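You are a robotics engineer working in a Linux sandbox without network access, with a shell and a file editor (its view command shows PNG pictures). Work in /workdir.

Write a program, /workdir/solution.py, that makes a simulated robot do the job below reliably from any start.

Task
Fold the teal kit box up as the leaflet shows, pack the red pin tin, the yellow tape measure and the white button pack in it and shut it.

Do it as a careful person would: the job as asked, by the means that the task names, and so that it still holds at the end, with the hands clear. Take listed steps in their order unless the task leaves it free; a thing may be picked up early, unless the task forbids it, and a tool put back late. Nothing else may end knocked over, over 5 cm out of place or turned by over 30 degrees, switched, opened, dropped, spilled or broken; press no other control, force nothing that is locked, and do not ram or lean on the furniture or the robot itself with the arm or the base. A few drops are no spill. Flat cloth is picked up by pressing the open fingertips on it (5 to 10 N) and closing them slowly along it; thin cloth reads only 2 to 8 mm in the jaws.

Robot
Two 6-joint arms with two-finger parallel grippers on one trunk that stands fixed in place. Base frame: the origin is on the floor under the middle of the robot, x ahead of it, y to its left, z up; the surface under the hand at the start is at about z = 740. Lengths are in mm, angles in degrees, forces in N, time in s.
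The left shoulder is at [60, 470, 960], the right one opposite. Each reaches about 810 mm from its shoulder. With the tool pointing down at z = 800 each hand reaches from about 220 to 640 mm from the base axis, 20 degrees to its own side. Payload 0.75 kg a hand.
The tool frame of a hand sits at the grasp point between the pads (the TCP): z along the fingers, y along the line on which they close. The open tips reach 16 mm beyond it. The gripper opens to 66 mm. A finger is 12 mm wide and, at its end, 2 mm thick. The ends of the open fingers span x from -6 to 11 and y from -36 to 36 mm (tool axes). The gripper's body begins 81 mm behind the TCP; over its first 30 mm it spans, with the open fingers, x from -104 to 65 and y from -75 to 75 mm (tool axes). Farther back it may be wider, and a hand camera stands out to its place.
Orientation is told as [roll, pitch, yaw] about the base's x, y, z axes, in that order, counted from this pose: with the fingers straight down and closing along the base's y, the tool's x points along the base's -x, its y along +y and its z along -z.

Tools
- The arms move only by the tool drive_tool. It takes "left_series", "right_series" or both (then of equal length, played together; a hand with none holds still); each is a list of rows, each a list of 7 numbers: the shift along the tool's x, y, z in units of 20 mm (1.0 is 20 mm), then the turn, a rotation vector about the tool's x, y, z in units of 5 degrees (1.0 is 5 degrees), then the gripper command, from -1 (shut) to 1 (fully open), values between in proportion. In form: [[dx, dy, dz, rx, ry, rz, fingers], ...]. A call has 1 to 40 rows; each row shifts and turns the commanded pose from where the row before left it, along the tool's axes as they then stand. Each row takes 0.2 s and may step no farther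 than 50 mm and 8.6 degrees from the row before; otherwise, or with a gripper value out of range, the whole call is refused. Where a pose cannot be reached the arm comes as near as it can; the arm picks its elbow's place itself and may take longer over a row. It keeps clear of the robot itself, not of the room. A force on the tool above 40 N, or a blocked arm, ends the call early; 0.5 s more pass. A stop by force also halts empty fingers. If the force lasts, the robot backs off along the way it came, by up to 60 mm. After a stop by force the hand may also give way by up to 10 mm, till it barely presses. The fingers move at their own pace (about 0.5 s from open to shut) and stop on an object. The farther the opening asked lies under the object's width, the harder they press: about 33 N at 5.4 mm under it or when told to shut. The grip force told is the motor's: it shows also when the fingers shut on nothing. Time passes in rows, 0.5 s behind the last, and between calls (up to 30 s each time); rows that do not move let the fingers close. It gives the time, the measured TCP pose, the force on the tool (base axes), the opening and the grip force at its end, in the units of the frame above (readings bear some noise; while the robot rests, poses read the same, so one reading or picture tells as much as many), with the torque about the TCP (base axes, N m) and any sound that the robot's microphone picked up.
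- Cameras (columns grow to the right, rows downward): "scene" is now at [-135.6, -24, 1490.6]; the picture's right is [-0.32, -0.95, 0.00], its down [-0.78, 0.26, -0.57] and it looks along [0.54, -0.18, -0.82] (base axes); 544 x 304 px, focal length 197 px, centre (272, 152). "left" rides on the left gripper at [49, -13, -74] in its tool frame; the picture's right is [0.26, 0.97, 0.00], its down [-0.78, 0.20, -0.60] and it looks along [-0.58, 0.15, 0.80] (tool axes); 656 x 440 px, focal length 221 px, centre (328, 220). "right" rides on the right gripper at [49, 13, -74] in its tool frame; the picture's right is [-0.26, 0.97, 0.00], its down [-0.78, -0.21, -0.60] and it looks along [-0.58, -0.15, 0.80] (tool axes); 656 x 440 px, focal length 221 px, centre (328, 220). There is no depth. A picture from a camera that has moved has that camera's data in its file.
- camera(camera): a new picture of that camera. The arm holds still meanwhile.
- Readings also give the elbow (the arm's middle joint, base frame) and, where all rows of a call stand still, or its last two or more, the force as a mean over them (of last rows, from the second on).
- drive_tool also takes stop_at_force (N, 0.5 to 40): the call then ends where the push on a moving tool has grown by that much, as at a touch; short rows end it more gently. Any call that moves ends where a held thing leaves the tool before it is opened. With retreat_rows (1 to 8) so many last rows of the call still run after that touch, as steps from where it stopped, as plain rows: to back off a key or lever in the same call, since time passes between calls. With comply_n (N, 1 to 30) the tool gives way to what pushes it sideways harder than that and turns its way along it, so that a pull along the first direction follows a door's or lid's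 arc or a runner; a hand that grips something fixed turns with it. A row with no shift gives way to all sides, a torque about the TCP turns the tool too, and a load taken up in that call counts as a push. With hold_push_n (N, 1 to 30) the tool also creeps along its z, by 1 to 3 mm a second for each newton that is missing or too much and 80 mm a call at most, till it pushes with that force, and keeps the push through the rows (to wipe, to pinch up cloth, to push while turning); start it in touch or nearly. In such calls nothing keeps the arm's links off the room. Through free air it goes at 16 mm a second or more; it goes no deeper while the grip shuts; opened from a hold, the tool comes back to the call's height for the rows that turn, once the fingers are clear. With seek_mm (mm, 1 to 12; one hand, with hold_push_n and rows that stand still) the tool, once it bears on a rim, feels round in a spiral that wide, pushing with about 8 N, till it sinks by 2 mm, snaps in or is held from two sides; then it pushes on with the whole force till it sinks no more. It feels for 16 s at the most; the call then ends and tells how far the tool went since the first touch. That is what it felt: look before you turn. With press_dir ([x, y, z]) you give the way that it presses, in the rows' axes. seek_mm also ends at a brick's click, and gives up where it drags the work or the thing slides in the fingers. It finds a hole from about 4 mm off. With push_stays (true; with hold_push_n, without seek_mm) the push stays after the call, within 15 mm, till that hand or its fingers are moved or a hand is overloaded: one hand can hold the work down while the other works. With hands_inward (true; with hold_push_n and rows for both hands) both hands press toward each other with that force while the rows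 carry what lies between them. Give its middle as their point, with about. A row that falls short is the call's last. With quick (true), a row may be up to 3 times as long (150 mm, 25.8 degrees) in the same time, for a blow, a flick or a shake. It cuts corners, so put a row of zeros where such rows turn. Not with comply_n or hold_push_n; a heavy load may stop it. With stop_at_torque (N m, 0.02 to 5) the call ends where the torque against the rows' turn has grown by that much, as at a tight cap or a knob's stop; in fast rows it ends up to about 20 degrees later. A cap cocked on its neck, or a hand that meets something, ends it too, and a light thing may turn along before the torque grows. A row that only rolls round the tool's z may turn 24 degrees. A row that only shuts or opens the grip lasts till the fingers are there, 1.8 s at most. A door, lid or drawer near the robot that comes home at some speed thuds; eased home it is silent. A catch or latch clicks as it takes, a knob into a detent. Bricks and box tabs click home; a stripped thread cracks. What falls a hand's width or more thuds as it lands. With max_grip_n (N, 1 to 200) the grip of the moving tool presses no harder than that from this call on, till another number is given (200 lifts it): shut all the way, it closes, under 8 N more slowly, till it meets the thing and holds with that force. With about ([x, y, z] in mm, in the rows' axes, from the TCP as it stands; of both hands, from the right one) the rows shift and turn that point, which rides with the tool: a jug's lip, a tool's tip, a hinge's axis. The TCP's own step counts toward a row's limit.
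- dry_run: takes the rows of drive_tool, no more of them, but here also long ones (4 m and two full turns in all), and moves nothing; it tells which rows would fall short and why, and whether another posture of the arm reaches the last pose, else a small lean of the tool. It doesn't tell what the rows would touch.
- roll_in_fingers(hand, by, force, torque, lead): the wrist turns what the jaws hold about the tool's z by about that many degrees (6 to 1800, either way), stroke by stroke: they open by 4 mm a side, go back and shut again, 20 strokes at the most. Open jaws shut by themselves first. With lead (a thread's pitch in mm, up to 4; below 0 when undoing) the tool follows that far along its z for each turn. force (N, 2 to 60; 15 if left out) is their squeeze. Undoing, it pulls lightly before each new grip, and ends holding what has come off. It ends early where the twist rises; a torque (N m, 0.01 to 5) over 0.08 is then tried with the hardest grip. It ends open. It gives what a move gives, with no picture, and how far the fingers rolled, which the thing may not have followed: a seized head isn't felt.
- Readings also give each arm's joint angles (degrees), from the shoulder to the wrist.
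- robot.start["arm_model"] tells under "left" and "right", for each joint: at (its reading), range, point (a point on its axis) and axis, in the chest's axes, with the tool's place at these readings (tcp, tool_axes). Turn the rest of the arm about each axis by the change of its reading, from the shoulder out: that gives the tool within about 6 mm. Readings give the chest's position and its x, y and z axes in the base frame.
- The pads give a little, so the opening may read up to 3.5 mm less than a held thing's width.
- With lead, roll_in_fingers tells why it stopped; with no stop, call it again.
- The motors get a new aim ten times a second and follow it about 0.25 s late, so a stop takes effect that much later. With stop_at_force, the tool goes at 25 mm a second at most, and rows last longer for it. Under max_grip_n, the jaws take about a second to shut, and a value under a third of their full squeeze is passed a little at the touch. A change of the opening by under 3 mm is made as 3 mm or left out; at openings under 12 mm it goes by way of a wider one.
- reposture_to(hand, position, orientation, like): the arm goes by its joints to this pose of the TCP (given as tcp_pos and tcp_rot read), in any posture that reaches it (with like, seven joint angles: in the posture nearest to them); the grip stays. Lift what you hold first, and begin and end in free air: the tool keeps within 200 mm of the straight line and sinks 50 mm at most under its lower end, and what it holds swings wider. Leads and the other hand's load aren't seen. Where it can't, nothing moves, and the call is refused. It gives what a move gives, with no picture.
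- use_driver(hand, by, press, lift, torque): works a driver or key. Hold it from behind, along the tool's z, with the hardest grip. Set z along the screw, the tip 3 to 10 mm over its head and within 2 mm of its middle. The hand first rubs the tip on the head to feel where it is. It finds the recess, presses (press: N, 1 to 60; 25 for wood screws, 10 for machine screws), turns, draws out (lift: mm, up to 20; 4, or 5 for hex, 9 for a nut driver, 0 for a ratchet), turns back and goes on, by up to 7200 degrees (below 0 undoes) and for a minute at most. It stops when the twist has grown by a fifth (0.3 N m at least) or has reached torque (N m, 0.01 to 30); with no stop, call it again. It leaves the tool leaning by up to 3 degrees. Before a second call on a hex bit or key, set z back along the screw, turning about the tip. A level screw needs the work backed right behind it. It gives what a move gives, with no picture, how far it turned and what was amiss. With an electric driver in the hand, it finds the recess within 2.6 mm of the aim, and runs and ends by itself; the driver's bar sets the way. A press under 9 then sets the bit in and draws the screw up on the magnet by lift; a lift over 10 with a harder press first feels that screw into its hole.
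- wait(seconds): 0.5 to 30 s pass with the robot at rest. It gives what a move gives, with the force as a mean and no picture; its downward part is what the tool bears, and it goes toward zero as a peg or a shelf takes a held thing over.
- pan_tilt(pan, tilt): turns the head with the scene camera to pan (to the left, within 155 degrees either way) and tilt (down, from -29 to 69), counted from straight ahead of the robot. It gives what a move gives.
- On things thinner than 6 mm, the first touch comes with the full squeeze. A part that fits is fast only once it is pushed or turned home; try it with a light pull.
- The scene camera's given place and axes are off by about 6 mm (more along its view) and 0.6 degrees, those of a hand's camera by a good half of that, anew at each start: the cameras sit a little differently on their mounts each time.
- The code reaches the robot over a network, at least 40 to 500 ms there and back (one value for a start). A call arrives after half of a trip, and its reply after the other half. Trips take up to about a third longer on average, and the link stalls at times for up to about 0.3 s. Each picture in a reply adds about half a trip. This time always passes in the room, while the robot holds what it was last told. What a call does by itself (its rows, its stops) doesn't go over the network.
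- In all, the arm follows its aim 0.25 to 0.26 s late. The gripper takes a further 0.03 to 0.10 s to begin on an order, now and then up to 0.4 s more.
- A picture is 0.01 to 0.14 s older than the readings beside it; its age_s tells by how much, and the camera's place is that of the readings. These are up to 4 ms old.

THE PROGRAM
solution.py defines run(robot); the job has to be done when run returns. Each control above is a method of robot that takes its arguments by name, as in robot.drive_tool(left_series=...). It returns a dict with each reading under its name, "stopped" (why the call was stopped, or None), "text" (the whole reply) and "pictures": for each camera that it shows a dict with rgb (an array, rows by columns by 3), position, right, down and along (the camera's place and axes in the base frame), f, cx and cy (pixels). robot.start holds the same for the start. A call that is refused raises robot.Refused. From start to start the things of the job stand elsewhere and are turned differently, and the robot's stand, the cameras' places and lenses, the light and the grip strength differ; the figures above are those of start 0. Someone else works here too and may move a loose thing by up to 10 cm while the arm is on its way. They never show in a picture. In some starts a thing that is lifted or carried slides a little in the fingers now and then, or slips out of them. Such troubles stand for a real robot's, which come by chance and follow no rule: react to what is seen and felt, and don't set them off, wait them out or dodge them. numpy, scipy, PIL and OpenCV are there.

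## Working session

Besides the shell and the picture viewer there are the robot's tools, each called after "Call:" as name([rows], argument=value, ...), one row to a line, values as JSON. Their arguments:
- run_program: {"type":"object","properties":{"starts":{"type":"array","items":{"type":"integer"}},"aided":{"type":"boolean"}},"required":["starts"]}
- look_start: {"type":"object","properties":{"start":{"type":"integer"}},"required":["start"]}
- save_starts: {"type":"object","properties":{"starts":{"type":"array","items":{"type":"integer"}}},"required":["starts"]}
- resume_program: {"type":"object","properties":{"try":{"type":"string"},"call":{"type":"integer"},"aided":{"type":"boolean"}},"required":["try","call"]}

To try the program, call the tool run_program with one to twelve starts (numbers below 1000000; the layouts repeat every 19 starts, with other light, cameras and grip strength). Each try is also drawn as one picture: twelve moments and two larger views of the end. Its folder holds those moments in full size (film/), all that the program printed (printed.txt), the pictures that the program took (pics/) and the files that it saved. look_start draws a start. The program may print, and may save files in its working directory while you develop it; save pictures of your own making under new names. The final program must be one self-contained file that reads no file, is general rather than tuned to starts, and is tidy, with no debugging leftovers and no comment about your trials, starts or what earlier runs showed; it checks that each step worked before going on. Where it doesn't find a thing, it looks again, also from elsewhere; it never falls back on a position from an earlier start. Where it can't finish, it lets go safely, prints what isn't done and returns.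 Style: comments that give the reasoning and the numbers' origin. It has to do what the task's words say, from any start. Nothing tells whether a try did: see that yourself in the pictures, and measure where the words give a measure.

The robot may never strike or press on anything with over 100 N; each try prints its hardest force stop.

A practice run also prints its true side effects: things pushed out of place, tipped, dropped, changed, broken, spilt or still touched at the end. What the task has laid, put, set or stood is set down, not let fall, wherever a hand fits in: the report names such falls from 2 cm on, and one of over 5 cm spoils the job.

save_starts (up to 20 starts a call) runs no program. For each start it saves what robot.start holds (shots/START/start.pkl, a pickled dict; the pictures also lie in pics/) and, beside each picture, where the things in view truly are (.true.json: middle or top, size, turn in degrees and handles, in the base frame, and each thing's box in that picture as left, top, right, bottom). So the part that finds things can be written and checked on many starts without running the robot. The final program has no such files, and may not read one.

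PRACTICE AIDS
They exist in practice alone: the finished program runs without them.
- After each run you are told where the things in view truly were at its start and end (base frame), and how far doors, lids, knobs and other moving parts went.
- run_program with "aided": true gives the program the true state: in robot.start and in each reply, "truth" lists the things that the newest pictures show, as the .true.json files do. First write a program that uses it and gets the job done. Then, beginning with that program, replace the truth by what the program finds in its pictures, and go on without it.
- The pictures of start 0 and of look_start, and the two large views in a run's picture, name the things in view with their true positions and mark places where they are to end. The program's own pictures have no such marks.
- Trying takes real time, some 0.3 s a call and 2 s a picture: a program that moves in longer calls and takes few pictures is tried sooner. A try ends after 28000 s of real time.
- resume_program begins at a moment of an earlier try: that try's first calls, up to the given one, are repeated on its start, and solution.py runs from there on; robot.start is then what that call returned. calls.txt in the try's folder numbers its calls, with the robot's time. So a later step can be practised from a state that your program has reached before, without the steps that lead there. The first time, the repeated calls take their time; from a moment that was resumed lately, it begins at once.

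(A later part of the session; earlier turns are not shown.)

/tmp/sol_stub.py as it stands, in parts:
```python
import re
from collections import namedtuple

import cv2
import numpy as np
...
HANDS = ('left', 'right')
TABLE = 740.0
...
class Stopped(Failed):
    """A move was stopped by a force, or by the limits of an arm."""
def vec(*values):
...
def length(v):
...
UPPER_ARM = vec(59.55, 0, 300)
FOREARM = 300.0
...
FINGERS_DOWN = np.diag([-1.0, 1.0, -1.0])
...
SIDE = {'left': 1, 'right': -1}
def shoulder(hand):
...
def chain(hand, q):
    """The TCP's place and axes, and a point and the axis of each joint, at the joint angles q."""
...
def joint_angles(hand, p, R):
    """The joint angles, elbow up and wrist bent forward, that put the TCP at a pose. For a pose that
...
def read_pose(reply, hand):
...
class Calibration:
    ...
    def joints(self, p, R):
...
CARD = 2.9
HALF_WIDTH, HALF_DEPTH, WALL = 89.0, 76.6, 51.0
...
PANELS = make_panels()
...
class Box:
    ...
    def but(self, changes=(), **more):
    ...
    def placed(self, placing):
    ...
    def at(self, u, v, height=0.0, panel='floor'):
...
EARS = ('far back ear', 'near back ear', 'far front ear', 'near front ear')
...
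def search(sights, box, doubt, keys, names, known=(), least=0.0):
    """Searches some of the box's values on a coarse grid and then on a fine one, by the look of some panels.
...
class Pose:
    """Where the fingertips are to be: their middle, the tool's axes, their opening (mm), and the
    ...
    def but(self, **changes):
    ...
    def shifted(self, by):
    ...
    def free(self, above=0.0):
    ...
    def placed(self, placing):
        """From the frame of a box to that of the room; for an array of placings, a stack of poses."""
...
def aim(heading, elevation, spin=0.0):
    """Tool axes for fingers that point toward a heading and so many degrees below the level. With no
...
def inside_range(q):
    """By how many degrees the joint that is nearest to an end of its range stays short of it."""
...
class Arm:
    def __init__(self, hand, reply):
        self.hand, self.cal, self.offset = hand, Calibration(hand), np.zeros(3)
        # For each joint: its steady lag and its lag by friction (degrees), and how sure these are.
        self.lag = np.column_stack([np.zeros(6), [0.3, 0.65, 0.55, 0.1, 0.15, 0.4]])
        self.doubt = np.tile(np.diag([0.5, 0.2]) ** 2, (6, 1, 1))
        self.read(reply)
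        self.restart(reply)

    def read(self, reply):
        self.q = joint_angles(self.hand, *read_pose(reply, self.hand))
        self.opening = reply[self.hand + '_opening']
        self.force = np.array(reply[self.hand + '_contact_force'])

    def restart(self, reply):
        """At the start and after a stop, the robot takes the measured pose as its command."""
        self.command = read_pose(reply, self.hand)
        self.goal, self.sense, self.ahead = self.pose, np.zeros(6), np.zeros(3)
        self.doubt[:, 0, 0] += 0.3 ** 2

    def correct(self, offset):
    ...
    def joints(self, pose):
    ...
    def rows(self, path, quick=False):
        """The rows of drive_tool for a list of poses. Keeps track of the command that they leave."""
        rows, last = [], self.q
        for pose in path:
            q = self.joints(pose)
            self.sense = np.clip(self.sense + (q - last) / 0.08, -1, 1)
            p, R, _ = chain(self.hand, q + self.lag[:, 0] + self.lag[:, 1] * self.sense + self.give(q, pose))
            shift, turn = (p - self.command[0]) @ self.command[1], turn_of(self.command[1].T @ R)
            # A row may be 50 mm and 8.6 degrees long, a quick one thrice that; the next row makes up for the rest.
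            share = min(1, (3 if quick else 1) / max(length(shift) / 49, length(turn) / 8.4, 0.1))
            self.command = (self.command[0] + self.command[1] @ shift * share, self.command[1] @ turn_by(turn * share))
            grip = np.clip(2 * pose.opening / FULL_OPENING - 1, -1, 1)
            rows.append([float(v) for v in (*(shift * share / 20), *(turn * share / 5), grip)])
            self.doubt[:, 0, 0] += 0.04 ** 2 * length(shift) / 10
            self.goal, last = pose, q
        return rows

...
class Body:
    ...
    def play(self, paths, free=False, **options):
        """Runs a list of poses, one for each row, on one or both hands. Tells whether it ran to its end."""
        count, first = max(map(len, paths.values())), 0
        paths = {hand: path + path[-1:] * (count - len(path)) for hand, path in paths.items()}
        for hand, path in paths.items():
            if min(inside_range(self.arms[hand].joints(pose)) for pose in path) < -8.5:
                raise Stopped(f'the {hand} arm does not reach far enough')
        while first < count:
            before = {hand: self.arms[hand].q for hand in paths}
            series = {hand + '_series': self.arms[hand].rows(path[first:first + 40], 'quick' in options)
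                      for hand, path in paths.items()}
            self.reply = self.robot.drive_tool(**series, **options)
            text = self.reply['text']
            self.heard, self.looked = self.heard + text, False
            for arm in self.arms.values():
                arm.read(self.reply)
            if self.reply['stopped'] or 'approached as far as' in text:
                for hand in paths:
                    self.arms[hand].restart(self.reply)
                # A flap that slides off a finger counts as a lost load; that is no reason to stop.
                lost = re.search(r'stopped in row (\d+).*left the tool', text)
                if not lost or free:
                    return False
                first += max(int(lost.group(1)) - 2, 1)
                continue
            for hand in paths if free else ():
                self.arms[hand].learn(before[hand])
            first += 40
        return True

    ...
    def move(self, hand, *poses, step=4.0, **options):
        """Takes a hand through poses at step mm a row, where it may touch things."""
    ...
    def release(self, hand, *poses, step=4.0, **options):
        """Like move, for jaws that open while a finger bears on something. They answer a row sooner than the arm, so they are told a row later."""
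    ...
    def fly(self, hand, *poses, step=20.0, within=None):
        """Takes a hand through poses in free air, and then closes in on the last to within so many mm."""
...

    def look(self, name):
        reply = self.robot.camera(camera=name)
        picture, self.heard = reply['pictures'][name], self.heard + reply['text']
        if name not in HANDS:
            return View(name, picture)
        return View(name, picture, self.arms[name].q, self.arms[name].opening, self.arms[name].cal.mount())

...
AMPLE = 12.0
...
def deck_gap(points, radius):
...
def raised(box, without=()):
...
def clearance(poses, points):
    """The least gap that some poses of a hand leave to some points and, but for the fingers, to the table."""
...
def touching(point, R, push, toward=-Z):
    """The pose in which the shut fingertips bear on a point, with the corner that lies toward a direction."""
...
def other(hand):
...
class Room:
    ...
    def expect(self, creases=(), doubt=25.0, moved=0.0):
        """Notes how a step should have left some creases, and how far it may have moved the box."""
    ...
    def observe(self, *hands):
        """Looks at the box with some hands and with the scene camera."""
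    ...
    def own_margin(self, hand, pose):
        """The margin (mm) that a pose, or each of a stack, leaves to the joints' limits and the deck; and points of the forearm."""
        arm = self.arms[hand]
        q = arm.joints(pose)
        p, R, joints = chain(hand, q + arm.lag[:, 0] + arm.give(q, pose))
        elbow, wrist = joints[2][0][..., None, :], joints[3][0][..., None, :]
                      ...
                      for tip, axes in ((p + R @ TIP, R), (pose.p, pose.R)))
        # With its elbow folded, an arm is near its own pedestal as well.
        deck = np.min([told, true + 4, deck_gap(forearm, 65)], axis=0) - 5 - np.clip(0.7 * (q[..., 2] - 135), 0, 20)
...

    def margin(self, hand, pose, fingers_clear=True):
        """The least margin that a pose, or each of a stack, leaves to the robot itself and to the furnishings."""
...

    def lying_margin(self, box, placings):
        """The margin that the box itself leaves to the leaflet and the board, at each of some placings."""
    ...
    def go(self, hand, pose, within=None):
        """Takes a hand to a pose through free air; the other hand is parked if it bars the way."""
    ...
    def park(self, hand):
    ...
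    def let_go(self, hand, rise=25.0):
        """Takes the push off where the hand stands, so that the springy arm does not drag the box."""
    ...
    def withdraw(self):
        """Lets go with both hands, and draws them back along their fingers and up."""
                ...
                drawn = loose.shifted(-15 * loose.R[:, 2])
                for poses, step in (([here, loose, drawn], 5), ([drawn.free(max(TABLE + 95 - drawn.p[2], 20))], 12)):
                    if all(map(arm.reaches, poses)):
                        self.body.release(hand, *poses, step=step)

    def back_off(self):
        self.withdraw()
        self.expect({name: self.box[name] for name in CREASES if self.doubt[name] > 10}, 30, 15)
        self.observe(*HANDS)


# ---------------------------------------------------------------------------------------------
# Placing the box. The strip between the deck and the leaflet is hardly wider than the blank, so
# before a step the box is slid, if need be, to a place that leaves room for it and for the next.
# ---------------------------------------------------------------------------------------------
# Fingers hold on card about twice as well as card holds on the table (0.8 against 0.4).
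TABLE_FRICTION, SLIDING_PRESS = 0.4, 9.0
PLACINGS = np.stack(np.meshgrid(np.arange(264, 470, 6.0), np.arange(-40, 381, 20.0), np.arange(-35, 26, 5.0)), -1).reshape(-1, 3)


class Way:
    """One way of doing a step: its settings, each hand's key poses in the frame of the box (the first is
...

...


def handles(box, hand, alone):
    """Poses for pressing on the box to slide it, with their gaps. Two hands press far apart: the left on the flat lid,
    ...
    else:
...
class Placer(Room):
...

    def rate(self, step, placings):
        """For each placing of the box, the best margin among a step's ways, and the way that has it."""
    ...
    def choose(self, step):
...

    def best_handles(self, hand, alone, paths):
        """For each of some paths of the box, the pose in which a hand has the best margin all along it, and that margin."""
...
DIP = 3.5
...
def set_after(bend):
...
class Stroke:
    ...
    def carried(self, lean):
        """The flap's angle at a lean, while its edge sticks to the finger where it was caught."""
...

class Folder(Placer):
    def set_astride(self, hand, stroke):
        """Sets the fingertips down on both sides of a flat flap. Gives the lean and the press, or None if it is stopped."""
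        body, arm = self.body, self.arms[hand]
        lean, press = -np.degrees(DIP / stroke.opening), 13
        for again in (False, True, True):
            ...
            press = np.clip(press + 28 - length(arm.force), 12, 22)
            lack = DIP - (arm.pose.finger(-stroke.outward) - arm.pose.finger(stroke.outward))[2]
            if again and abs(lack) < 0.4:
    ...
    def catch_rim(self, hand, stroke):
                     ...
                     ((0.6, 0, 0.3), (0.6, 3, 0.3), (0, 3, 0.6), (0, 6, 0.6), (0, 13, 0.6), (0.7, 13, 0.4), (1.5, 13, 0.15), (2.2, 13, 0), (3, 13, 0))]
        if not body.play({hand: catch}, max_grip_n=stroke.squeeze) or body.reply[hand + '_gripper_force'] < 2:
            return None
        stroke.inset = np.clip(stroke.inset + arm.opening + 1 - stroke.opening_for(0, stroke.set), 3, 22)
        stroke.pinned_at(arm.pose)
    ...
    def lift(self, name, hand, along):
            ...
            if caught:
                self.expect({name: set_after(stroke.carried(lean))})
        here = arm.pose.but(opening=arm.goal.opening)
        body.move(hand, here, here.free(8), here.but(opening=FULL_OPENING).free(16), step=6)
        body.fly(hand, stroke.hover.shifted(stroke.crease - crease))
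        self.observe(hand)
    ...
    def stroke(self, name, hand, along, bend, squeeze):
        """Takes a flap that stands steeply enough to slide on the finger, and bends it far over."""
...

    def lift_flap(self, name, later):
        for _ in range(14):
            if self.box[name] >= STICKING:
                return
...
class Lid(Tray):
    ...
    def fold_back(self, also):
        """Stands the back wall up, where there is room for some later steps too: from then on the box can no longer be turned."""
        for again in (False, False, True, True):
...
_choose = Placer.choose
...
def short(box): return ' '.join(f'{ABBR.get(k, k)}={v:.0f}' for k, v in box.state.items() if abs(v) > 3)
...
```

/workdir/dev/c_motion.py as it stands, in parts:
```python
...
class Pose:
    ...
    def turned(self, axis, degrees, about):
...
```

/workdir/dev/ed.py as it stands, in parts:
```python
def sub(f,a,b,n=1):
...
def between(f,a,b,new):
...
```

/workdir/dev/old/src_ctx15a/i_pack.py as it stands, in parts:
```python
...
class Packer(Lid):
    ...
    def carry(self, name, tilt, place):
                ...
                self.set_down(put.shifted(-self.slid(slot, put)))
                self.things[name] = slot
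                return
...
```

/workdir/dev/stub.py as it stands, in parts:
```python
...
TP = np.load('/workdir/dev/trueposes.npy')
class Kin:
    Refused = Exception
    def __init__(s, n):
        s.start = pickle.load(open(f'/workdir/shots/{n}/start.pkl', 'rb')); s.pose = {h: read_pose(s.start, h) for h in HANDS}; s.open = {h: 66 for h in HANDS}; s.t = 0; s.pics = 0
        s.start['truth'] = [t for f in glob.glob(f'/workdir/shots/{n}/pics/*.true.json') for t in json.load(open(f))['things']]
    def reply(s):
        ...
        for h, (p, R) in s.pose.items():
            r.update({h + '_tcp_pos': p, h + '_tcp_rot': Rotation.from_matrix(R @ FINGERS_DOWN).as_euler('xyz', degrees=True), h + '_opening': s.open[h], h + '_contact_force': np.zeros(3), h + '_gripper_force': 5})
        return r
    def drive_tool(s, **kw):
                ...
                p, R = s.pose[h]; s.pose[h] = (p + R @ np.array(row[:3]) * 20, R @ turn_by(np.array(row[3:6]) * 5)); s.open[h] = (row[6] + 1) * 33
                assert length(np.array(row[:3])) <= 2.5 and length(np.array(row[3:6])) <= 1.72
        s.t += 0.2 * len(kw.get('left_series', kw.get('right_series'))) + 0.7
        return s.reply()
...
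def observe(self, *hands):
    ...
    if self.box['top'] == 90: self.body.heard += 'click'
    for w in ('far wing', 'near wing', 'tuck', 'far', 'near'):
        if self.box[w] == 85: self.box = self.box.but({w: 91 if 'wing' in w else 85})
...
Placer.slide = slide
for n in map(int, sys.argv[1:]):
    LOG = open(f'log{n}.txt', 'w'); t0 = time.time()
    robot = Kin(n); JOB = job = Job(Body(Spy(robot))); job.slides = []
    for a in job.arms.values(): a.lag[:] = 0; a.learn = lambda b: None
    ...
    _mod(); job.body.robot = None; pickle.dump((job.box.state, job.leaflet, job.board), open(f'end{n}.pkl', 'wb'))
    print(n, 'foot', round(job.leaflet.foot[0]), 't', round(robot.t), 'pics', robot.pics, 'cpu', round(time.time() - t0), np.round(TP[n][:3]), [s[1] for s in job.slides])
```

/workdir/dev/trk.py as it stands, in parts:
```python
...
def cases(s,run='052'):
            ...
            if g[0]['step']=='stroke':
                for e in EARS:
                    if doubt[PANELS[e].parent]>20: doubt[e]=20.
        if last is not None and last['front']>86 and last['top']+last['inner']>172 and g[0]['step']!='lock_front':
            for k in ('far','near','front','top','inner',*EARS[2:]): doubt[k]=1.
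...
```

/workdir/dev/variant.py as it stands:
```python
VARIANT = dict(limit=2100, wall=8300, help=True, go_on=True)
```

```bash
cd /workdir/dev; cat src/i_pack.py src/b_watch.py; grep -n "EARS" src/*.py | cut -c1-150
```

```text
# ---------------------------------------------------------------------------------------------
# Packing, which is the right hand's work.
# ---------------------------------------------------------------------------------------------
# Where each may lie in the box, as (u, v, direction of its length). These leave room for the fingers
# beside it, and for the wings and the tuck flap along the walls.
SLOTS = {TIN: ((-41, 24, 0), (-33, 29, 90)), TAPE: ((-24, -34, 90),), PACK: ((33, 10, 90), (39, 10, 0))}
# The share of its outline that has to show, out of the box and in it. Bright patches of the table can make up half of the white pack's.
SHOWS = {TIN: (0.55, 0.5), TAPE: (0.55, 0.5), PACK: (0.66, 0.4)}
# The things weigh under 1 N, and the pack is a light carton.
LIGHT_GRIP = 12.0


class Packer(Lid):
    def __init__(self, body):
        super().__init__(body)
        self.things = {}

    def in_box(self, points):
        return np.all(np.abs(self.box.local(points)[..., :2]) < (HALF_WIDTH, HALF_DEPTH), -1)

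    def spot(self, name, sights, reach, hidden=0.0):
        """Looks for a thing within reach mm of its last place, and in the box. Gives it if it shows, but for a hidden share."""
        def level(inside):
            def heights(placings):
                points = np.c_[placings[:, :2], on_table(placings)]
                height = TABLE + CARD if inside else np.where(self.board.gap(points[:, None]) < 0, BOARD_TOP, TABLE)
                return np.where(self.in_box(points) == inside, height, np.nan)
            return heights

        last, best = self.things.get(name, Thing(name, self.board.centre, 0)), (1 - hidden, None)
        for inside, middle, span in ((False, last.foot, reach), (True, self.box.origin, 72)):
            if inside == self.in_box(last.foot) or reach > 100 and name in self.things:
                thing, share = Thing.find(name, sights, level(inside), (*middle[:2], last.yaw), (span, span, 90), inside)
                if share / SHOWS[name][inside] > best[0]:
                    best = (share / SHOWS[name][inside], thing)
        return best[1]

    def find_thing(self, name):
        """Looks for a thing from where the right hand is, and then from over the board, the box and the way between."""
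        thing = self.spot(name, [self.sight('right')], 135 if name in self.things else 200)
        for share, heading in ((0, 0), (1, 70), (0.5, 30), (0, 60), (0.5, 90), (1, 20)):
            if thing is None:
                over = self.board.centre + (self.box.origin - self.board.centre) * share
                lookout = Pose(over + rot(Z, heading) @ vec(-50, 0, 170), aim(heading, 90), FULL_OPENING)
                if self.margin('right', lookout) > 0 and self.route('right', lookout):
                    self.go('right', lookout)
                thing = self.spot(name, [self.sight('right'), self.sight('scene')], 300)
        if thing is None:
            raise Failed(f'the {name} cannot be found')
        self.things[name] = thing

    def best_pick(self, thing, tilt):
        """The margin, and the turn and lean with which the right hand best takes a thing at a tilt."""
        def rated(turn, lean):
            pick = self.pick_pose(thing, turn, tilt, lean)
            margin = min(AMPLE, *(self.margin('right', pose, False) for pose in (pick, pick.free(80))))
            if self.in_box(thing.foot):
                margin = min(margin, clearance([pick], raised(self.box)) + 8)
            return margin - abs(lean) / 2 - abs(self.arms['right'].joints(pick)[5]) / 100 + 1, turn, lean

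        turns = range(0, 360, 180 if thing.length > thing.width else 45)
        return max(rated(turn, lean) for turn in turns for lean in (0, 7, -7, 14, -14))

    def pick_pose(self, thing, turn, tilt, lean):
        return thing.grip(thing.yaw + turn, tilt, thing.width + 10 if self.in_box(thing.foot) else FULL_OPENING, lean)

    def pack_step(self, name):
        """Its settings are the grip's turn, tilt and lean, and the slot with the hand's heading there."""
        picks = {tilt: self.best_pick(self.things[name], tilt) for tilt in (0, 12, -12, 25, -25)}

        def step(box):
            box = made_up(box).but(back=max(box['back'], 46))
            points = raised(box)
            for tilt, (reach, turn, lean) in picks.items():
                for u, v, yaw in SLOTS[name]:
                    for heading in (yaw, yaw + 180):
                        put = Thing(name, box.at(u, v, CARD), yaw).grip(heading, tilt, SIZES[name][1] + 7)
                        yield Way(((turn, tilt, lean), (u, v, heading)), {'right': [put.free(85), put]}, min(reach, clearance([put], points) + 8))
        return step

    def reach_for(self, name):
        """Brings the open hand to just over a thing, and looks at it on the way, since it may be moved meanwhile.
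        Gives the settings of the step."""
        self.arms['right'].correct(0 * Z)
        for attempt in range(5):
            (margin, way), before = self.choose(self.pack_step(name)), self.things[name]
            if margin < -12:
                raise Failed(f'the right hand cannot bring the {name} into the box')
            self.go('right', self.pick_pose(before, *way.settings[0]).free(90))
            self.find_thing(name)
            pick = self.pick_pose(self.things[name], *way.settings[0])
            if self.arms['right'].goal.steps_to(pick.free(90), 30) == 1:
                self.body.fly('right', pick.free(36), within=2)
                # From so near, the fingers hide a part of it; the look only tells that it is still there.
                if self.spot(name, [self.sight('right')], 9, 0.3) or attempt:
                    return way.settings
        raise Failed(f'the {name} does not stay in sight')

    def holds(self, name):
        """The pads give by up to 3.5 mm."""
        return -5 < self.arms['right'].opening - SIZES[name][1] < 3 and self.body.reply['right_gripper_force'] > 3

    def slid(self, slot, put):
        """How far a thing has slid in the jaws, as the hand's camera shows, from where it would lie in its slot."""
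        due, sights = slot.foot + self.arms['right'].pose.p - put.p, [self.sight('right')]
        thing, share = max((Thing.find(slot.name, sights, lambda placings: np.full(len(placings), due[2] - down),
                                       (*due[:2], slot.yaw), (18, 18, 0), True) for down in (-4, 0, 4, 8, 12)), key=lambda pair: pair[1])
        # So near, and half hidden by the fingers, it is placed to 4 mm only; and it cannot have slid toward a finger.
        slid = thing.foot - due
        return slid * (share > 0.4 and abs(slid @ put.R[:, 1]) < 3 and length(slid) > 6.5)

    def set_down(self, pose):
        """Lowers what the hand holds till it bears a little, and lets go."""
        body, shut = self.body, pose.but(opening=0)
        body.fly('right', shut.free(58), within=1.5)
        body.fly('right', shut.free(9), step=8, within=2)
        body.move('right', shut.but(push=-3 * Z), step=3)
        body.play({'right': [pose.but(p=self.arms['right'].pose.p)] * 5})
        body.fly('right', pose.free(20), pose.free(95), step=10)

    def carry(self, name, tilt, place):
        """Takes the thing that is held over the box, and sets it into its slot unless it slips out on the way.
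        It has settled square to the jaws, so the hand no longer leans."""
        u, v, heading = place
        for _ in range(4):
            slot = Thing(name, self.box.at(u, v, CARD), self.box['yaw'] + heading)
            put = slot.grip(slot.yaw, tilt, slot.width + 7)
            if self.body.looked and self.sure and self.arms['right'].goal.steps_to(put.but(opening=0).free(85), 20) == 1:
                self.set_down(put.shifted(-self.slid(slot, put)))
                self.things[name], self.filled = slot, True
                return
            self.go('right', put.but(opening=0).free(85))
            self.observe('right')
            if not self.holds(name):
                return self.body.move('right', self.arms['right'].goal.but(opening=FULL_OPENING), step=10)
        raise Stopped('the box cannot be made out')

    @guarded
    def bring(self, name):
        body, (grip, place) = self.body, self.reach_for(name)
        pick = self.pick_pose(self.things[name], *grip)
        body.fly('right', pick.free(30), within=1.5)
        body.fly('right', pick, step=8)
        body.play({'right': [pick.but(opening=0)] * 8}, max_grip_n=LIGHT_GRIP)
        if not self.holds(name):
            return body.move('right', pick, pick, pick.free(90), step=8)
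        try:
            body.fly('right', pick.but(opening=0).free(85), step=14)
            self.carry(name, grip[1], place)
        except Stopped:
            if self.holds(name):
                self.go('right', pick.but(opening=0).free(85))
                self.set_down(pick)
            raise

    def lies_well(self, name, leeway):
        """Whether a thing leaves room for the wings and the tuck flap; and, by lying near a slot, for the things that follow it."""
        thing = self.things[name]
        outline = self.box.local(thing.foot + np.c_[plan_of(name), 0 * plan_of(name)[:, 0]] @ rot(Z, thing.yaw).T)
        turned = [abs(sin(thing.yaw - self.box['yaw'] - yaw)) * (thing.length > thing.width) for _, _, yaw in SLOTS[name]]
        off = min(length(thing.foot - self.box.at(u, v, CARD)) + turn * thing.length / 3 for (u, v, _), turn in zip(SLOTS[name], turned))
        return np.all(np.abs(outline[:, :2] - (0, 3)) < vec(81, 67) + leeway / 3) and (name == PACK or off < 10 + leeway)

    def pack(self, name):
        for leeway in (0, 0, 3, 6, 10):
            self.bring(name)
            self.observe('right')
            self.find_thing(name)
            if self.lies_well(name, leeway):
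                return
        raise Failed(f'the {name} does not get to its place in the box')


# ---------------------------------------------------------------------------------------------
# Following the box. After each step its place and creases are searched for about what the step
# should have left, and then fitted. A sight is a view with the camera that took it.
# ---------------------------------------------------------------------------------------------
# What speaks for an edge: rows by what shows just inside it, columns by what shows just outside.
EVIDENCE = np.zeros((6, 6), np.float32)
EVIDENCE[ROOM], EVIDENCE[TEAL] = -1, (0.2, 0.4, 1, 0, 1, 0.2)
# How far the edges move (mm) for each degree of a crease, or each unit of the placing.
LEVERS = {**dict.fromkeys(CREASES, 0.9), 'x': 1, 'y': 1, 'yaw': 2.6, 'front': 1.5, 'back': 3.0, 'lid': 2.6}
EARS = ('far back ear', 'near back ear', 'far front ear', 'near front ear')
# The angles at which a crease can be at rest.
RESTS = {**dict.fromkeys(CREASES, (-4, 98)), **dict.fromkeys(EARS, (-45, 125)), 'inner': (-10, 120), 'lid': (-20, 98)}
# Creases that are searched together, since either moves the same edges.
SEARCHES = [('far',), ('near',), *zip(EARS), ('front', 'top'), ('top', 'inner'), ('back', 'lid'), ('far wing',), ('near wing',), ('tuck',)]
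# A fitted box, its values' standard errors, the cameras' errors, and the share and count of its edge points that were borne out.
Fit = namedtuple('Fit', 'box errors cameras share count')


def shape_in(view, camera, corners):
    """The convex outline of some points in a picture, as far as they lie in front of the camera."""
    depth = view.depth(camera, corners) - 15
    a, b = np.nonzero((depth[:, None] > 0) & (depth < 0))
    cuts = corners[a] + (corners[b] - corners[a]) * (depth[a] / (depth[a] - depth[b]))[:, None]
    pixels = np.round(view.project(camera, np.vstack([corners[depth > 0], cuts]))).astype(np.int32)
    return cv2.convexHull(pixels) if len(pixels) else np.zeros((1, 1, 2), np.int32)


class Clues:
    """What a picture shows of some panels: the teal and the rims that the box's other, known panels do not explain."""

    def __init__(self, view, camera, box, known):
        self.view, self.camera = view, camera
        faces, rims = np.zeros((2, view.height, view.width), np.uint8)
        for name in known:
            p, R = box.frame(name)
            corners = np.array([(*corner, height) for corner in PANELS[name].outline for height in (0, CARD)])
            shape = shape_in(view, camera, p + corners @ R.T)
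            cv2.polylines(cv2.fillConvexPoly(faces, shape, 1), [shape], True, 1, 3)
            cv2.polylines(rims, [shape], True, int(R[2, 2] < 0.9), 9 if view.name in HANDS else 3)
        self.kind = np.where(faces & (view.kind == TEAL), np.uint8(KNOWN), view.kind)
        self.rim = np.minimum(cv2.dilate(view.rim, np.ones((3, 3))) / 12, 1) * (1 - rims)

    def shown(self, image, local):
        return self.view.nearest(image, local[..., :2] * (self.view.f / np.maximum(local[..., 2:], 1e-3)) + np.float32(self.view.centre))

    def agreement(self, boxes, name, blur):
        """How well a panel of each of a stack of boxes agrees with the picture, where it may be off by blur mm.
        One panel may hide another, so only bare room inside a panel counts against it."""
        (p, R), every = boxes.frame(name), int(np.clip(blur / 1.5, 2, 4))
        middle, out, cut = (part[::every] for part in EDGES[name])
        origin = np.float32((p - self.camera[0]) @ self.camera[1])[..., None, :]
        axes = np.float32(np.swapaxes(R, -1, -2) @ self.camera[1])
        middle, out, normal = origin + np.float32(middle) @ axes, np.float32(out) @ axes, axes[..., 2:, :]
        face = middle - normal * np.sign(np.sum(origin * normal, -1, keepdims=True)) * CARD / 2
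        step = out * np.maximum(middle[..., 2:] * 1.5 / self.view.f, np.float32(blur))
        score = EVIDENCE.take(self.shown(self.kind, face - step) * len(EVIDENCE) + self.shown(self.kind, face + step))
        if blur < 5:
            score += self.shown(self.rim, middle) * (cut & (np.sum(middle * out, -1) < 0))
        return score.sum(-1) * every / 2


def search(sights, box, doubt, keys, names, known=(), least=0.0):
    """Searches some of the box's values on a coarse grid and then on a fine one, by the look of some panels.
    The less a value is in doubt, the more it takes to change it."""
    clues = [Clues(view, camera, box, known) for view, camera in sights]
    levers, found = np.array([LEVERS[key] for key in keys]), box
    spans = np.maximum(np.minimum([3.5 * doubt[key] for key in keys], 100) * levers, least)
    # The grid's step (mm) is as fine as some hundred trials allow.
    step = max(2.5, (np.prod(2 * spans) / (600 + 50 * least)) ** (1 / len(keys)))
    while True:
        grid = np.meshgrid(*[found[key] + np.arange(-n, n + 1) * step / lever for key, n, lever in zip(keys, np.ceil(spans / step), levers)])
        trials = found.but({key: np.clip(values.ravel(), *RESTS.get(key, (-np.inf, np.inf))) for key, values in zip(keys, grid)})
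        score = sum(clue.agreement(trials, name, max(2.5, 0.8 * step)) for clue in clues for name in names)
        score = score - sum(((trials[key] - box[key]) / max(doubt[key], least / lever)) ** 2 for key, lever in zip(keys, levers))
        found = found.but({key: trials[key][score.argmax()] for key in keys})
        if step < 3:
            return found
        spans, step = np.full(len(keys), step), max(2.5, step / 3)


def fit_box(sights, box, doubt):
    """Fits the box, and a small error of each camera, to the edges."""
    keys = [*PLACE, *CREASES]
    # What the calibration leaves: about 2.5 mm and 0.4 degrees for a hand's camera; the scene camera does not move.
    spread = np.concatenate([[doubt[key] for key in keys]] + [np.repeat((2.5, 0.4) if view.name in HANDS else (1, 0.07), 3) for view, _ in sights])

    def unpack(x):
        errors = x[len(keys):].reshape(-1, 6)
        return [moved(camera, error) for (_, camera), error in zip(sights, errors)], box.but({key: box[key] + d for key, d in zip(keys, x)})

    def misses(x):
        cameras, placed = unpack(x)
        return np.concatenate([m.misses(camera, placed) for m, camera in zip(matches, cameras)])

    x = np.zeros(len(spread))
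    for reach in (8, 5, 3):
        cameras, placed = unpack(x)
        matches = [Matches(view, camera, placed, reach if view.name in HANDS else reach / 2) for (view, _), camera in zip(sights, cameras)]
        by_box, by_camera = zip(*[m.slopes(camera, placed) for m, camera in zip(matches, cameras)])
        x, errors = robust_fit(misses, spread, x, reach / 3, np.hstack([np.vstack(by_box), block_diag(*by_camera)]))
    good = np.sum(np.abs(misses(x)) < 1.2)
    return Fit(unpack(x)[1], dict(zip(keys, errors)), x[len(keys):].reshape(-1, 6), good / max(sum(m.due for m in matches), 1), good)


def fit_creases(sights, box, doubt, loose):
    """Searches the creases one after another, from the floor outward, and then fits them all."""
    for keys in SEARCHES:
        moving = hanging_on(keys[0])
        if max(doubt[key] for key in keys) > 2:
            # Panels on a loose crease that is searched later would mislead.
            later = {part for name in hanging_on(keys[-1])[1:] if doubt[name] > 10 and name != 'inner' for part in hanging_on(name)}
            box = search(sights, box, doubt, keys, [name for name in moving if name not in later],
                         [name for name in PANELS if name not in loose and name not in moving])
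            loose = loose - (set(moving) - later)
    return fit_box(sights, box, doubt)


def follow_box(sights, box, doubt, wide=0.0):
    """Finds the box near where it should be, or within wide mm of that."""
    loose = {part for name in CREASES if doubt[name] > 10 for part in hanging_on(name)}
    found = search(sights, box, doubt, PLACE, [name for name in PANELS if name not in loose], least=wide)
    # Upright walls show little of their colour and can mislead the search, so the box may as well have stayed where it was.
    starts = [found, box] if length((found.placing - box.placing) * [1, 1, LEVERS['yaw']]) > 7 and not wide else [found]
    return max((fit_creases(sights, start, doubt, loose) for start in starts), key=lambda fit: fit.count)
src/b_watch.py:12:EARS = ('far back ear', 'near back ear', 'far front ear', 'near front ear')
src/b_watch.py:14:RESTS = {**dict.fromkeys(CREASES, (-4, 98)), **dict.fromkeys(EARS, (-45, 125)), 'inner': (-10, 120), 'lid': (-20, 98)}
src/b_watch.py:16:SEARCHES = [('far',), ('near',), *zip(EARS), ('front', 'top'), ('top', 'inner'), ('back', 'lid'), ('far wing',), ('near wing',), ('t
src/f_stroke.py:179:        self.expect({ear: self.box[ear] - 6 for ear in EARS if PANELS[ear].parent == name}, 15)
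src/g_tray.py:98:    return box.but({side: max(box[side], 80) for side in ('far', 'near')}).but({ear: max(box[ear], 70) for ear in EARS})
src/g_tray.py:177:    hold, points = floor_hold(box), raised(bent_front(box, 90, 90, 90), [*FRONT, *EARS])
src/h_lid.py:124:            for ear in EARS[:2]:
src/j_job.py:57:        self.fold('near', 2, 70, 170, 200, [ear_step(EARS[0])])
src/j_job.py:60:        for i, name in enumerate(EARS):
src/j_job.py:61:            self.fold_ear(name, [*map(ear_step, EARS[i + 1:]), crease_step, roll_step])
```

```bash
cd /workdir/dev; cat > /tmp/e2.py <<'E'
exec(open('/workdir/dev/ed.py').read())
# --- bookkeeping after a short row, flipped wrist
sub('src/a_core.py','from collections import namedtuple\n','from collections import namedtuple\nfrom contextlib import suppress\n')
sub('src/c_motion.py','''        self.doubt = np.tile(np.diag([0.5, 0.2]) ** 2, (6, 1, 1))
''','''        self.doubt = np.tile(np.diag([0.5, 0.2]) ** 2, (6, 1, 1))
        # The commands that the rows of the last call left, and how much further (mm) it has learnt to keep off the deck.
        self.trail, self.wary = [], 0.0
''')
sub('src/c_motion.py','''        self.force = np.array(reply[self.hand + '_contact_force'])

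    def restart(self, reply):
        """At the start and after a stop, the robot takes the measured pose as its command."""
        self.command = read_pose(reply, self.hand)
''','''        self.force = np.array(reply[self.hand + '_contact_force'])
        # A wrist that has passed through the straight is bent backward; plans and calibration do not hold for that.
        self.flipped = reply[self.hand + '_joint angles'][5] < -3

    def restart(self, reply, command=None):
        """At the start and after a stop by force, the robot takes the measured pose as its command."""
        self.command = command or read_pose(reply, self.hand)
''')
sub('src/c_motion.py',"        rows, last = [], self.q\n","        rows, last, self.trail = [], self.q, []\n")
sub('src/c_motion.py',"            self.goal, last = pose, q\n","            self.trail.append(self.command)\n            self.goal, last = pose, q\n")
between('src/c_motion.py',"            if self.reply['stopped'] or 'approached as far as' in text:","            for hand in paths if free else ():",'''            short = re.search(r'as far as the arm can: row (\\d+)', text)
            if self.reply['stopped'] or short:
                for hand in paths:
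                    arm = self.arms[hand]
                    # A row that falls short ends the call as well, but leaves the command as near to its own as may be.
                    arm.restart(self.reply, None if self.reply['stopped'] or free else arm.trail[int(short.group(1)) - 1])
                    if re.search(f"{hand} hand out of reach.*robot's body", text):
                        arm.wary = min(arm.wary + 4, 8)
                # A flap that slides off a finger counts as a lost load; that is no reason to stop.
                lost = re.search(r'stopped in row (\\d+).*left the tool', text)
                if not lost or free:
                    return False
                first += max(int(lost.group(1)) - 2, 1)
                continue
            if any(self.arms[hand].flipped for hand in paths):
                return False
''')
sub('src/c_motion.py','''    def look(self, name):''','''    def reposture(self, hand, pose):
        """Takes a hand to a pose by its joints, in the posture that the plans assume."""
        arm = self.arms[hand]
        q = arm.joints(pose)
        p, R, _ = chain(hand, q)
        with suppress(self.robot.Refused):
            self.reply = self.robot.reposture_to(hand=hand, position=p.tolist(), like=np.insert(q, 2, 0).tolist(),
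                                                 orientation=Rotation.from_matrix(R @ FINGERS_DOWN).as_euler('xyz', degrees=True).tolist())
            arm.read(self.reply)
            arm.restart(self.reply, None if self.reply['stopped'] else (p, R))

    def look(self, name):''')
between('src/d_room.py',"        # With its elbow folded, an arm is near","    def margin(self",'''        # With its elbow folded, an arm is near its own pedestal as well. A hand that presses leads its command about more.
        deck = np.min([told, true + 4, deck_gap(forearm, 65)], axis=0) - 5 - np.clip(0.7 * (q[..., 2] - 135), 0, 20)
        deck = deck - arm.wary - 0.2 * length(pose.push)
        reach = length(UPPER_ARM) + FOREARM - length(wrist[..., 0, :] - shoulder(hand)) - 4
        # A joint's degree counts as 3 mm; 4 degrees stay in hand for sag and pressing.
        return np.min([3 * (inside_range(q) - 4), deck, reach], axis=0), forearm

''')
between('src/d_room.py',"                for poses, step in (([here, loose, drawn], 5)","    def back_off",'''                for poses, step in (([here, loose, drawn], 5), ([drawn.free(max(TABLE + 95 - drawn.p[2], 20))], 12)):
                    with suppress(Stopped):
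                        self.body.release(hand, *poses, step=step)

''')
sub('src/d_room.py','''        self.withdraw()
        self.expect(''','''        self.withdraw()
        for hand, arm in self.arms.items():
            if arm.flipped:
                with suppress(Stopped):
                    self.body.move(hand, arm.goal.free(max(TABLE + 220 - arm.goal.p[2], 0)), step=20)
                self.body.reposture(hand, self.PARK[hand])
        self.expect(''')
# --- sliding
between('src/e_place.py',"# Fingers hold on card about twice","class Way:",'''# Fingers hold on card about twice as well as card holds on the table (0.8 against 0.4).
TABLE_FRICTION, SLIDING_PRESS = 0.4, 9.0
PLACINGS = np.stack(np.meshgrid(np.arange(264, 450, 6.0), np.arange(-40, 461, 20.0), np.arange(-35, 31, 5.0)), -1).reshape(-1, 3)


''')
between('src/e_place.py',"def handles(box, hand, alone):","    def rate(self",'''def standing_sides(box):
    return [side for side in ('far', 'near') if box[side] > 60]


def side_pinch(box, side, hand, elevation, v=0):
    """A hand that comes along the blank from its own side, with its jaws open astride a side as that stands upright."""
    u = np.sign(PANELS[side].outward[0]) * HALF_WIDTH
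    return Pose(box.at(u, v, 29), aim(box['yaw'] - 90 * SIDE[hand], elevation), 46)


def handles(box):
    """Holds by which the box can be slid, as hand, pose and gap. It is pinched by a side as soon as one stands.
    Till then a hand presses near its centre of weight, and so cannot turn it."""
    for elevation in (80, 64, 48):
        for hand in HANDS:
            for side in standing_sides(box):
                for v in (0, 35, -35):
                    pose = side_pinch(box, side, hand, elevation, v)
                    yield hand, pose, clearance([pose], raised(box, [side]))
            for u, v in () if standing_sides(box) else ((0, 50), (45, 50), (0, 10), (45, 10)):
                pose = touching(box.at(u, v, CARD), aim(-75 * SIDE[hand], elevation), -SLIDING_PRESS * Z)
                yield hand, pose, clearance([pose], raised(box))


class Placer(Room):
''')
between('src/e_place.py',"    def best_handles(self","    @guarded\n    def hover",'''    def best_handles(self, paths):
        """For each of some paths of the box, the best margin that a hold has all along it, and that hold's hand and pose."""
        best, chosen = np.full(len(paths), -25.0), [None] * len(paths)
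        for hand, pose, gap in handles(self.box.placed(0 * Z)):
            margin = np.full(len(paths), min(gap, AMPLE, self.margin(hand, pose.placed(self.box.placing))))
            rivals = margin > best + 1
            if rivals.any():
                along = self.margin(hand, pose.placed(paths[rivals].reshape(-1, 3))).reshape(rivals.sum(), -1)
                margin[rivals] = np.minimum(margin[rivals], along.min(1))
                for i in np.nonzero(margin > best + 1)[0]:
                    best[i], chosen[i] = margin[i], (hand, pose)
        return best, chosen

    def slide_path(self, end):
        """Placings that lead from the box's to another, past the leaflet and the board: margin and list.
        If the straight way is barred, the box is drawn back, and turned so that it is narrow, while it goes along."""
        start = self.box.placing
        yaws = (start[2], end[2], 8) if standing_sides(self.box) else start[2:]
        best, allowed = (-np.inf, None), min(*self.lying_margin(self.box, np.array([start, end])), 8) - 1
        for vias in [()] + [[vec(min(start[0], end[0]) - back, y, yaw) for y in (start[1], end[1])] for back in (0, 15, 40) for yaw in yaws]:
            path = [start]
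            for corner in (*vias, end):
                count = int(np.ceil(length((corner - path[-1]) * [1, 1, 4]) / 8))
                path += list(np.linspace(path[-1], corner, count + 1)[1:])
            margin = self.lying_margin(self.box, np.array(path)).min() - allowed
            if margin > best[0] + 0.5:
                best = (margin, np.array(path))
            if margin >= 0:
                break
        return best

    def best_placing(self, steps, later):
        """Where the box should go for some steps, with an eye to some later ones; None if there is no such place."""
        # The table ends 375 mm before the leaflet.
        placings = PLACINGS[PLACINGS[:, 0] >= min(self.box['x'], self.leaflet.foot[0] - 260)]
        if not standing_sides(self.box):
            placings = placings[placings[:, 2] == 0] + self.box['yaw'] * Z
        lying = self.lying_margin(self.box, placings)
        placings, margin = placings[lying > -2], lying[lying > -2]
        for step in steps:
            margin = np.minimum(self.rate(step, placings)[0], margin)
            placings, margin = placings[margin > -15], margin[margin > -15]
        # A mm of margin is worth 40 mm of sliding, and a slide that is saved about 200 mm.
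        worth = margin - length((placings - self.box.placing) * [1, 1, 3]) / 40
        good = worth > worth.max(initial=0) - 12
        placings, worth, share = placings[good], worth[good], 1
        worth += 2 * np.minimum(self.best_handles(placings[:, None])[0], 0)
        for following in later:
            share = np.minimum(share, np.clip(self.rate(following, placings)[0] / 6, 0, 1))
            worth += 5 * share * (margin[good] > 4)
        best = (-np.inf, None)
        for i in np.argsort(-worth)[:40]:
            if worth[i] <= best[0]:
                break
            clear, path = self.slide_path(placings[i])
            lack = min(0, clear + 2, self.best_handles(path[None])[0][0] + 4)
            if lack > -10 and worth[i] + 2 * lack > best[0]:
                best = (worth[i] + 2 * lack, placings[i])
        return best[1]

    def drag(self, hand, path):
        """A fingertip presses on the flat blank and takes it along. The arm is soft, so it is led on by what it still lacks."""
        body, arm = self.body, self.arms[hand]
        body.fly(hand, path[0].free(10), within=2)
        dragging = [b.but(push=b.push + (b.p - a.p) / max(length(b.p - a.p), 2) * TABLE_FRICTION * SLIDING_PRESS) for a, b in zip(path, path[1:])]
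        if not body.move(hand, path[0].free(), path[0], step=3) or not body.play({hand: dragging}):
            raise Stopped('the box does not slide')
        body.move(hand, arm.goal.shifted((path[-1].p - arm.pose.p) * [1, 1, 0]), step=3)
        self.let_go(hand, 70)

    def tow(self, hand, path):
        """The jaws take the box by a side. They lift that a little, so that they do not press the box on the table."""
        body, held = self.body, [pose.but(opening=0).free(4) for pose in path]
        body.fly(hand, path[0].free(34), within=2.5)
        body.fly(hand, path[0], step=12)
        body.play({hand: [path[0].but(opening=0)] * 7}, max_grip_n=18)
        body.fly(hand, *held, step=12, within=1.5)
        body.move(hand, path[-1].but(opening=0), *[path[-1]] * 3, path[-1].free(36), step=12)
        body.fly(hand, path[-1].free(80))

    @guarded
    def slide(self, placing):
        placings = self.slide_path(placing)[1]
        hand, pose = self.best_handles(placings[None])[1][0]
        path, towed = list(map(pose.placed, placings)), bool(standing_sides(self.box))
        self.park(other(hand))
        self.go(hand, path[0].free(80))
        self.observe(hand)
        if self.sure and length(self.box.placing - placings[0]) < 6:
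            self.expect(moved=length(placing - placings[0]) / 3)
            (self.tow if towed else self.drag)(hand, path)
            self.box, self.doubt = self.box.placed(placing), {**self.doubt, 'x': 9, 'y': 9, 'yaw': 4 if towed else 7}
            self.observe(hand)

    def make_room(self, steps, later, slides):
        """Slides the box unless some steps have their margins where it lies; each slide that was made already makes less do.
        Tells whether it tried."""
        margin = min(self.choose(step)[0] for step in steps)
        if margin >= max(2 - 3 * slides, -9) or slides > 4:
            return False
        placing = self.best_placing(steps, later)
        if placing is not None and length((placing - self.box.placing) * [1, 1, 3]) > 4:
            self.slide(placing)
        return True

''')
sub('src/i_pack.py',"self.things[name], self.filled = slot, True","self.things[name] = slot")
# --- order of the ears
sub('src/b_watch.py',"EARS = ('far back ear', 'near back ear', 'far front ear', 'near front ear')","# In the order of folding; with the far ones in, there is more room for the near ones.\nEARS = ('far front ear', 'far back ear', 'near back ear', 'near front ear')")
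sub('src/h_lid.py',"for ear in EARS[:2]:","for ear in EARS[1:3]:")
sub('src/h_lid.py',"""Stands the back wall up, where there is room for some later steps too: from then on the box can no longer be turned.""","""Stands the back wall up, where there is room for some later steps too.""")
# --- the dip
sub('src/f_stroke.py','''class Folder(Placer):
''','''class Folder(Placer):
    # The hand's true lean is known to a degree or so; what a failed catch shows of it goes into the next.
    dip = DIP

''')
sub('src/f_stroke.py',"lean, press = -np.degrees(DIP / stroke.opening), 13","lean, press = -np.degrees(self.dip / stroke.opening), 13")
sub('src/f_stroke.py',"lack = DIP - (arm","lack = self.dip - (arm")
sub('src/f_stroke.py','''        if not body.play({hand: catch}, max_grip_n=stroke.squeeze) or body.reply[hand + '_gripper_force'] < 2:
            return None
''','''        if not body.play({hand: catch}, max_grip_n=stroke.squeeze):
            return None
        if body.reply[hand + '_gripper_force'] < 2:
            # If the hand has gone outward, the inner tip has slid over the card; if not, the outer one over the rim.
            self.dip = np.clip(self.dip + (-1.4 if (arm.pose.p - catch[-1].p) @ stroke.outward > 3 else 0.7), 0.5, 5.5)
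            return None
''')
sub('src/f_stroke.py','''                self.expect({name: set_after(stroke.carried(lean))})
''','''                self.expect({name: set_after(stroke.carried(lean))})
            else:
                self.dip = min(self.dip + 0.4, 5.5)
''')
sub('src/f_stroke.py','''    def lift_flap(self, name, later):
''','''    def lift_flap(self, name, later):
        self.dip = DIP
''')
sub('stub.py',"h + '_gripper_force': 5})","h + '_gripper_force': 5, h + '_joint angles': [50] * 7})")
sub('stub.py',"s.t += 0.2 *","s.t += 0.2 *")
sub('stub.py',"                assert length","                q = joint_angles(h, *s.pose[h]); k = next(f.name for f in traceback.extract_stack()[::-1] if f.name in STEPS) if q[4] < 11 else None\n                if k: s.low[h[0] + k] = min(s.low.get(h[0] + k, 99), round(q[4]))\n                assert length")
sub('stub.py',"s.t = 0; s.pics = 0","s.t = 0; s.pics = 0; s.low = {}")
sub('stub.py',"class Kin:","STEPS = ('go', 'tow', 'drag', 'lift', 'stroke', 'push_ear', 'crease_front', 'roll_front', 'raise_back', 'push_shut', 'bring', '<module>')\nclass Kin:")
sub('stub.py',"[s[1] for s in job.slides])","[s[1] for s in job.slides], robot.low, 'worst', job.worst)")
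sub('stub.py',"    for w in ('far wing'","    for e in EARS:\n        if -20 < self.box[e] < -3: self.box = self.box.but({e: -30 if 'far' in e else -38})\n    for w in ('far wing'")
sub('stub.py',"for n in map(int, sys.argv[1:]):","_ready = Placer.get_ready\ndef ready(self, step, *a):\n    r = _ready(self, step, *a); m = _choose(self, step)[0]\n    if m < 2: self.worst.append((step.__qualname__[:6], round(m)))\n    return r\nPlacer.get_ready = ready\nfor n in map(int, sys.argv[1:]):")
sub('stub.py',"job.slides = []","job.slides = []; job.worst = []")
E
python3 /tmp/e2.py; cat all.sh; ./build.sh spy.py truth.py variant.py r.py; cp ../solution.py /tmp/sol_stub.py; sed -i 's/, go_on=True//' /tmp/sol_stub.py; (python3 stub.py 1 7 > /tmp/a.txt 2>&1 & python3 stub.py 18 10 > /tmp/b.txt 2>&1; wait); cat /tmp/a.txt /tmp/b.txt
```

```text
cd /workdir/dev; (python3 stub.py 0 1 2 3 4 5 6 7 8 16 > /tmp/a.txt 2>&1 &  python3 stub.py 9 10 11 12 13 14 15 17 18 > /tmp/b.txt 2>&1; wait); cat /tmp/a.txt /tmp/b.txt | grep -v '^x=\|^done' | cut -c1-250 | sed 's/, /,/g'
done t 1063 wall 28
1 foot 467 t 1063 pics 153 cpu 28 [302. 161.  16.] [[306, 320, 16], [372, 380, -25], [288, 180, -5], [354, 120, 5], [336, 60, 5], [348, 60, 5], [324, 160, -15], [318, 100, -10]] {} worst [('ear_st', 0)]
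done t 1120 wall 52
7 foot 471 t 1120 pics 167 cpu 23 [293.  81.  -5.] [[300, 160, -5], [306, 180, -5], [324, 220, -5], [366, 380, -30], [288, 180, -5], [366, 80, 10], [354, 120, 10], [360, 20, 10], [264, 20, -20], [276, 180, -25], [312, 80, -10]] {} worst [('stroke', 2), ('ear_st', 2)]
done t 1132 wall 23
18 foot 485 t 1132 pics 167 cpu 23 [282. 136. -15.] [[312, 300, -15], [318, 300, -15], [372, 420, -25], [288, 180, -5], [372, 140, 10], [348, 120, 5], [348, 220, 10], [348, 120, 15], [360, 120, 10], [372, 80, 10], [396, 40, 5]] {'llift': 4, 'lstroke': 4} worst []
done t 1072 wall 48
10 foot 481 t 1072 pics 157 cpu 26 [273. 165. -20.] [[294, 260, -20], [312, 280, -20], [378, 360, -20], [294, 180, -10], [360, 120, 5], [294, 140, 0], [360, 120, 10], [264, -40, -25], [306, -20, -10]] {'llift': 6, 'lstroke': 3} worst []
```

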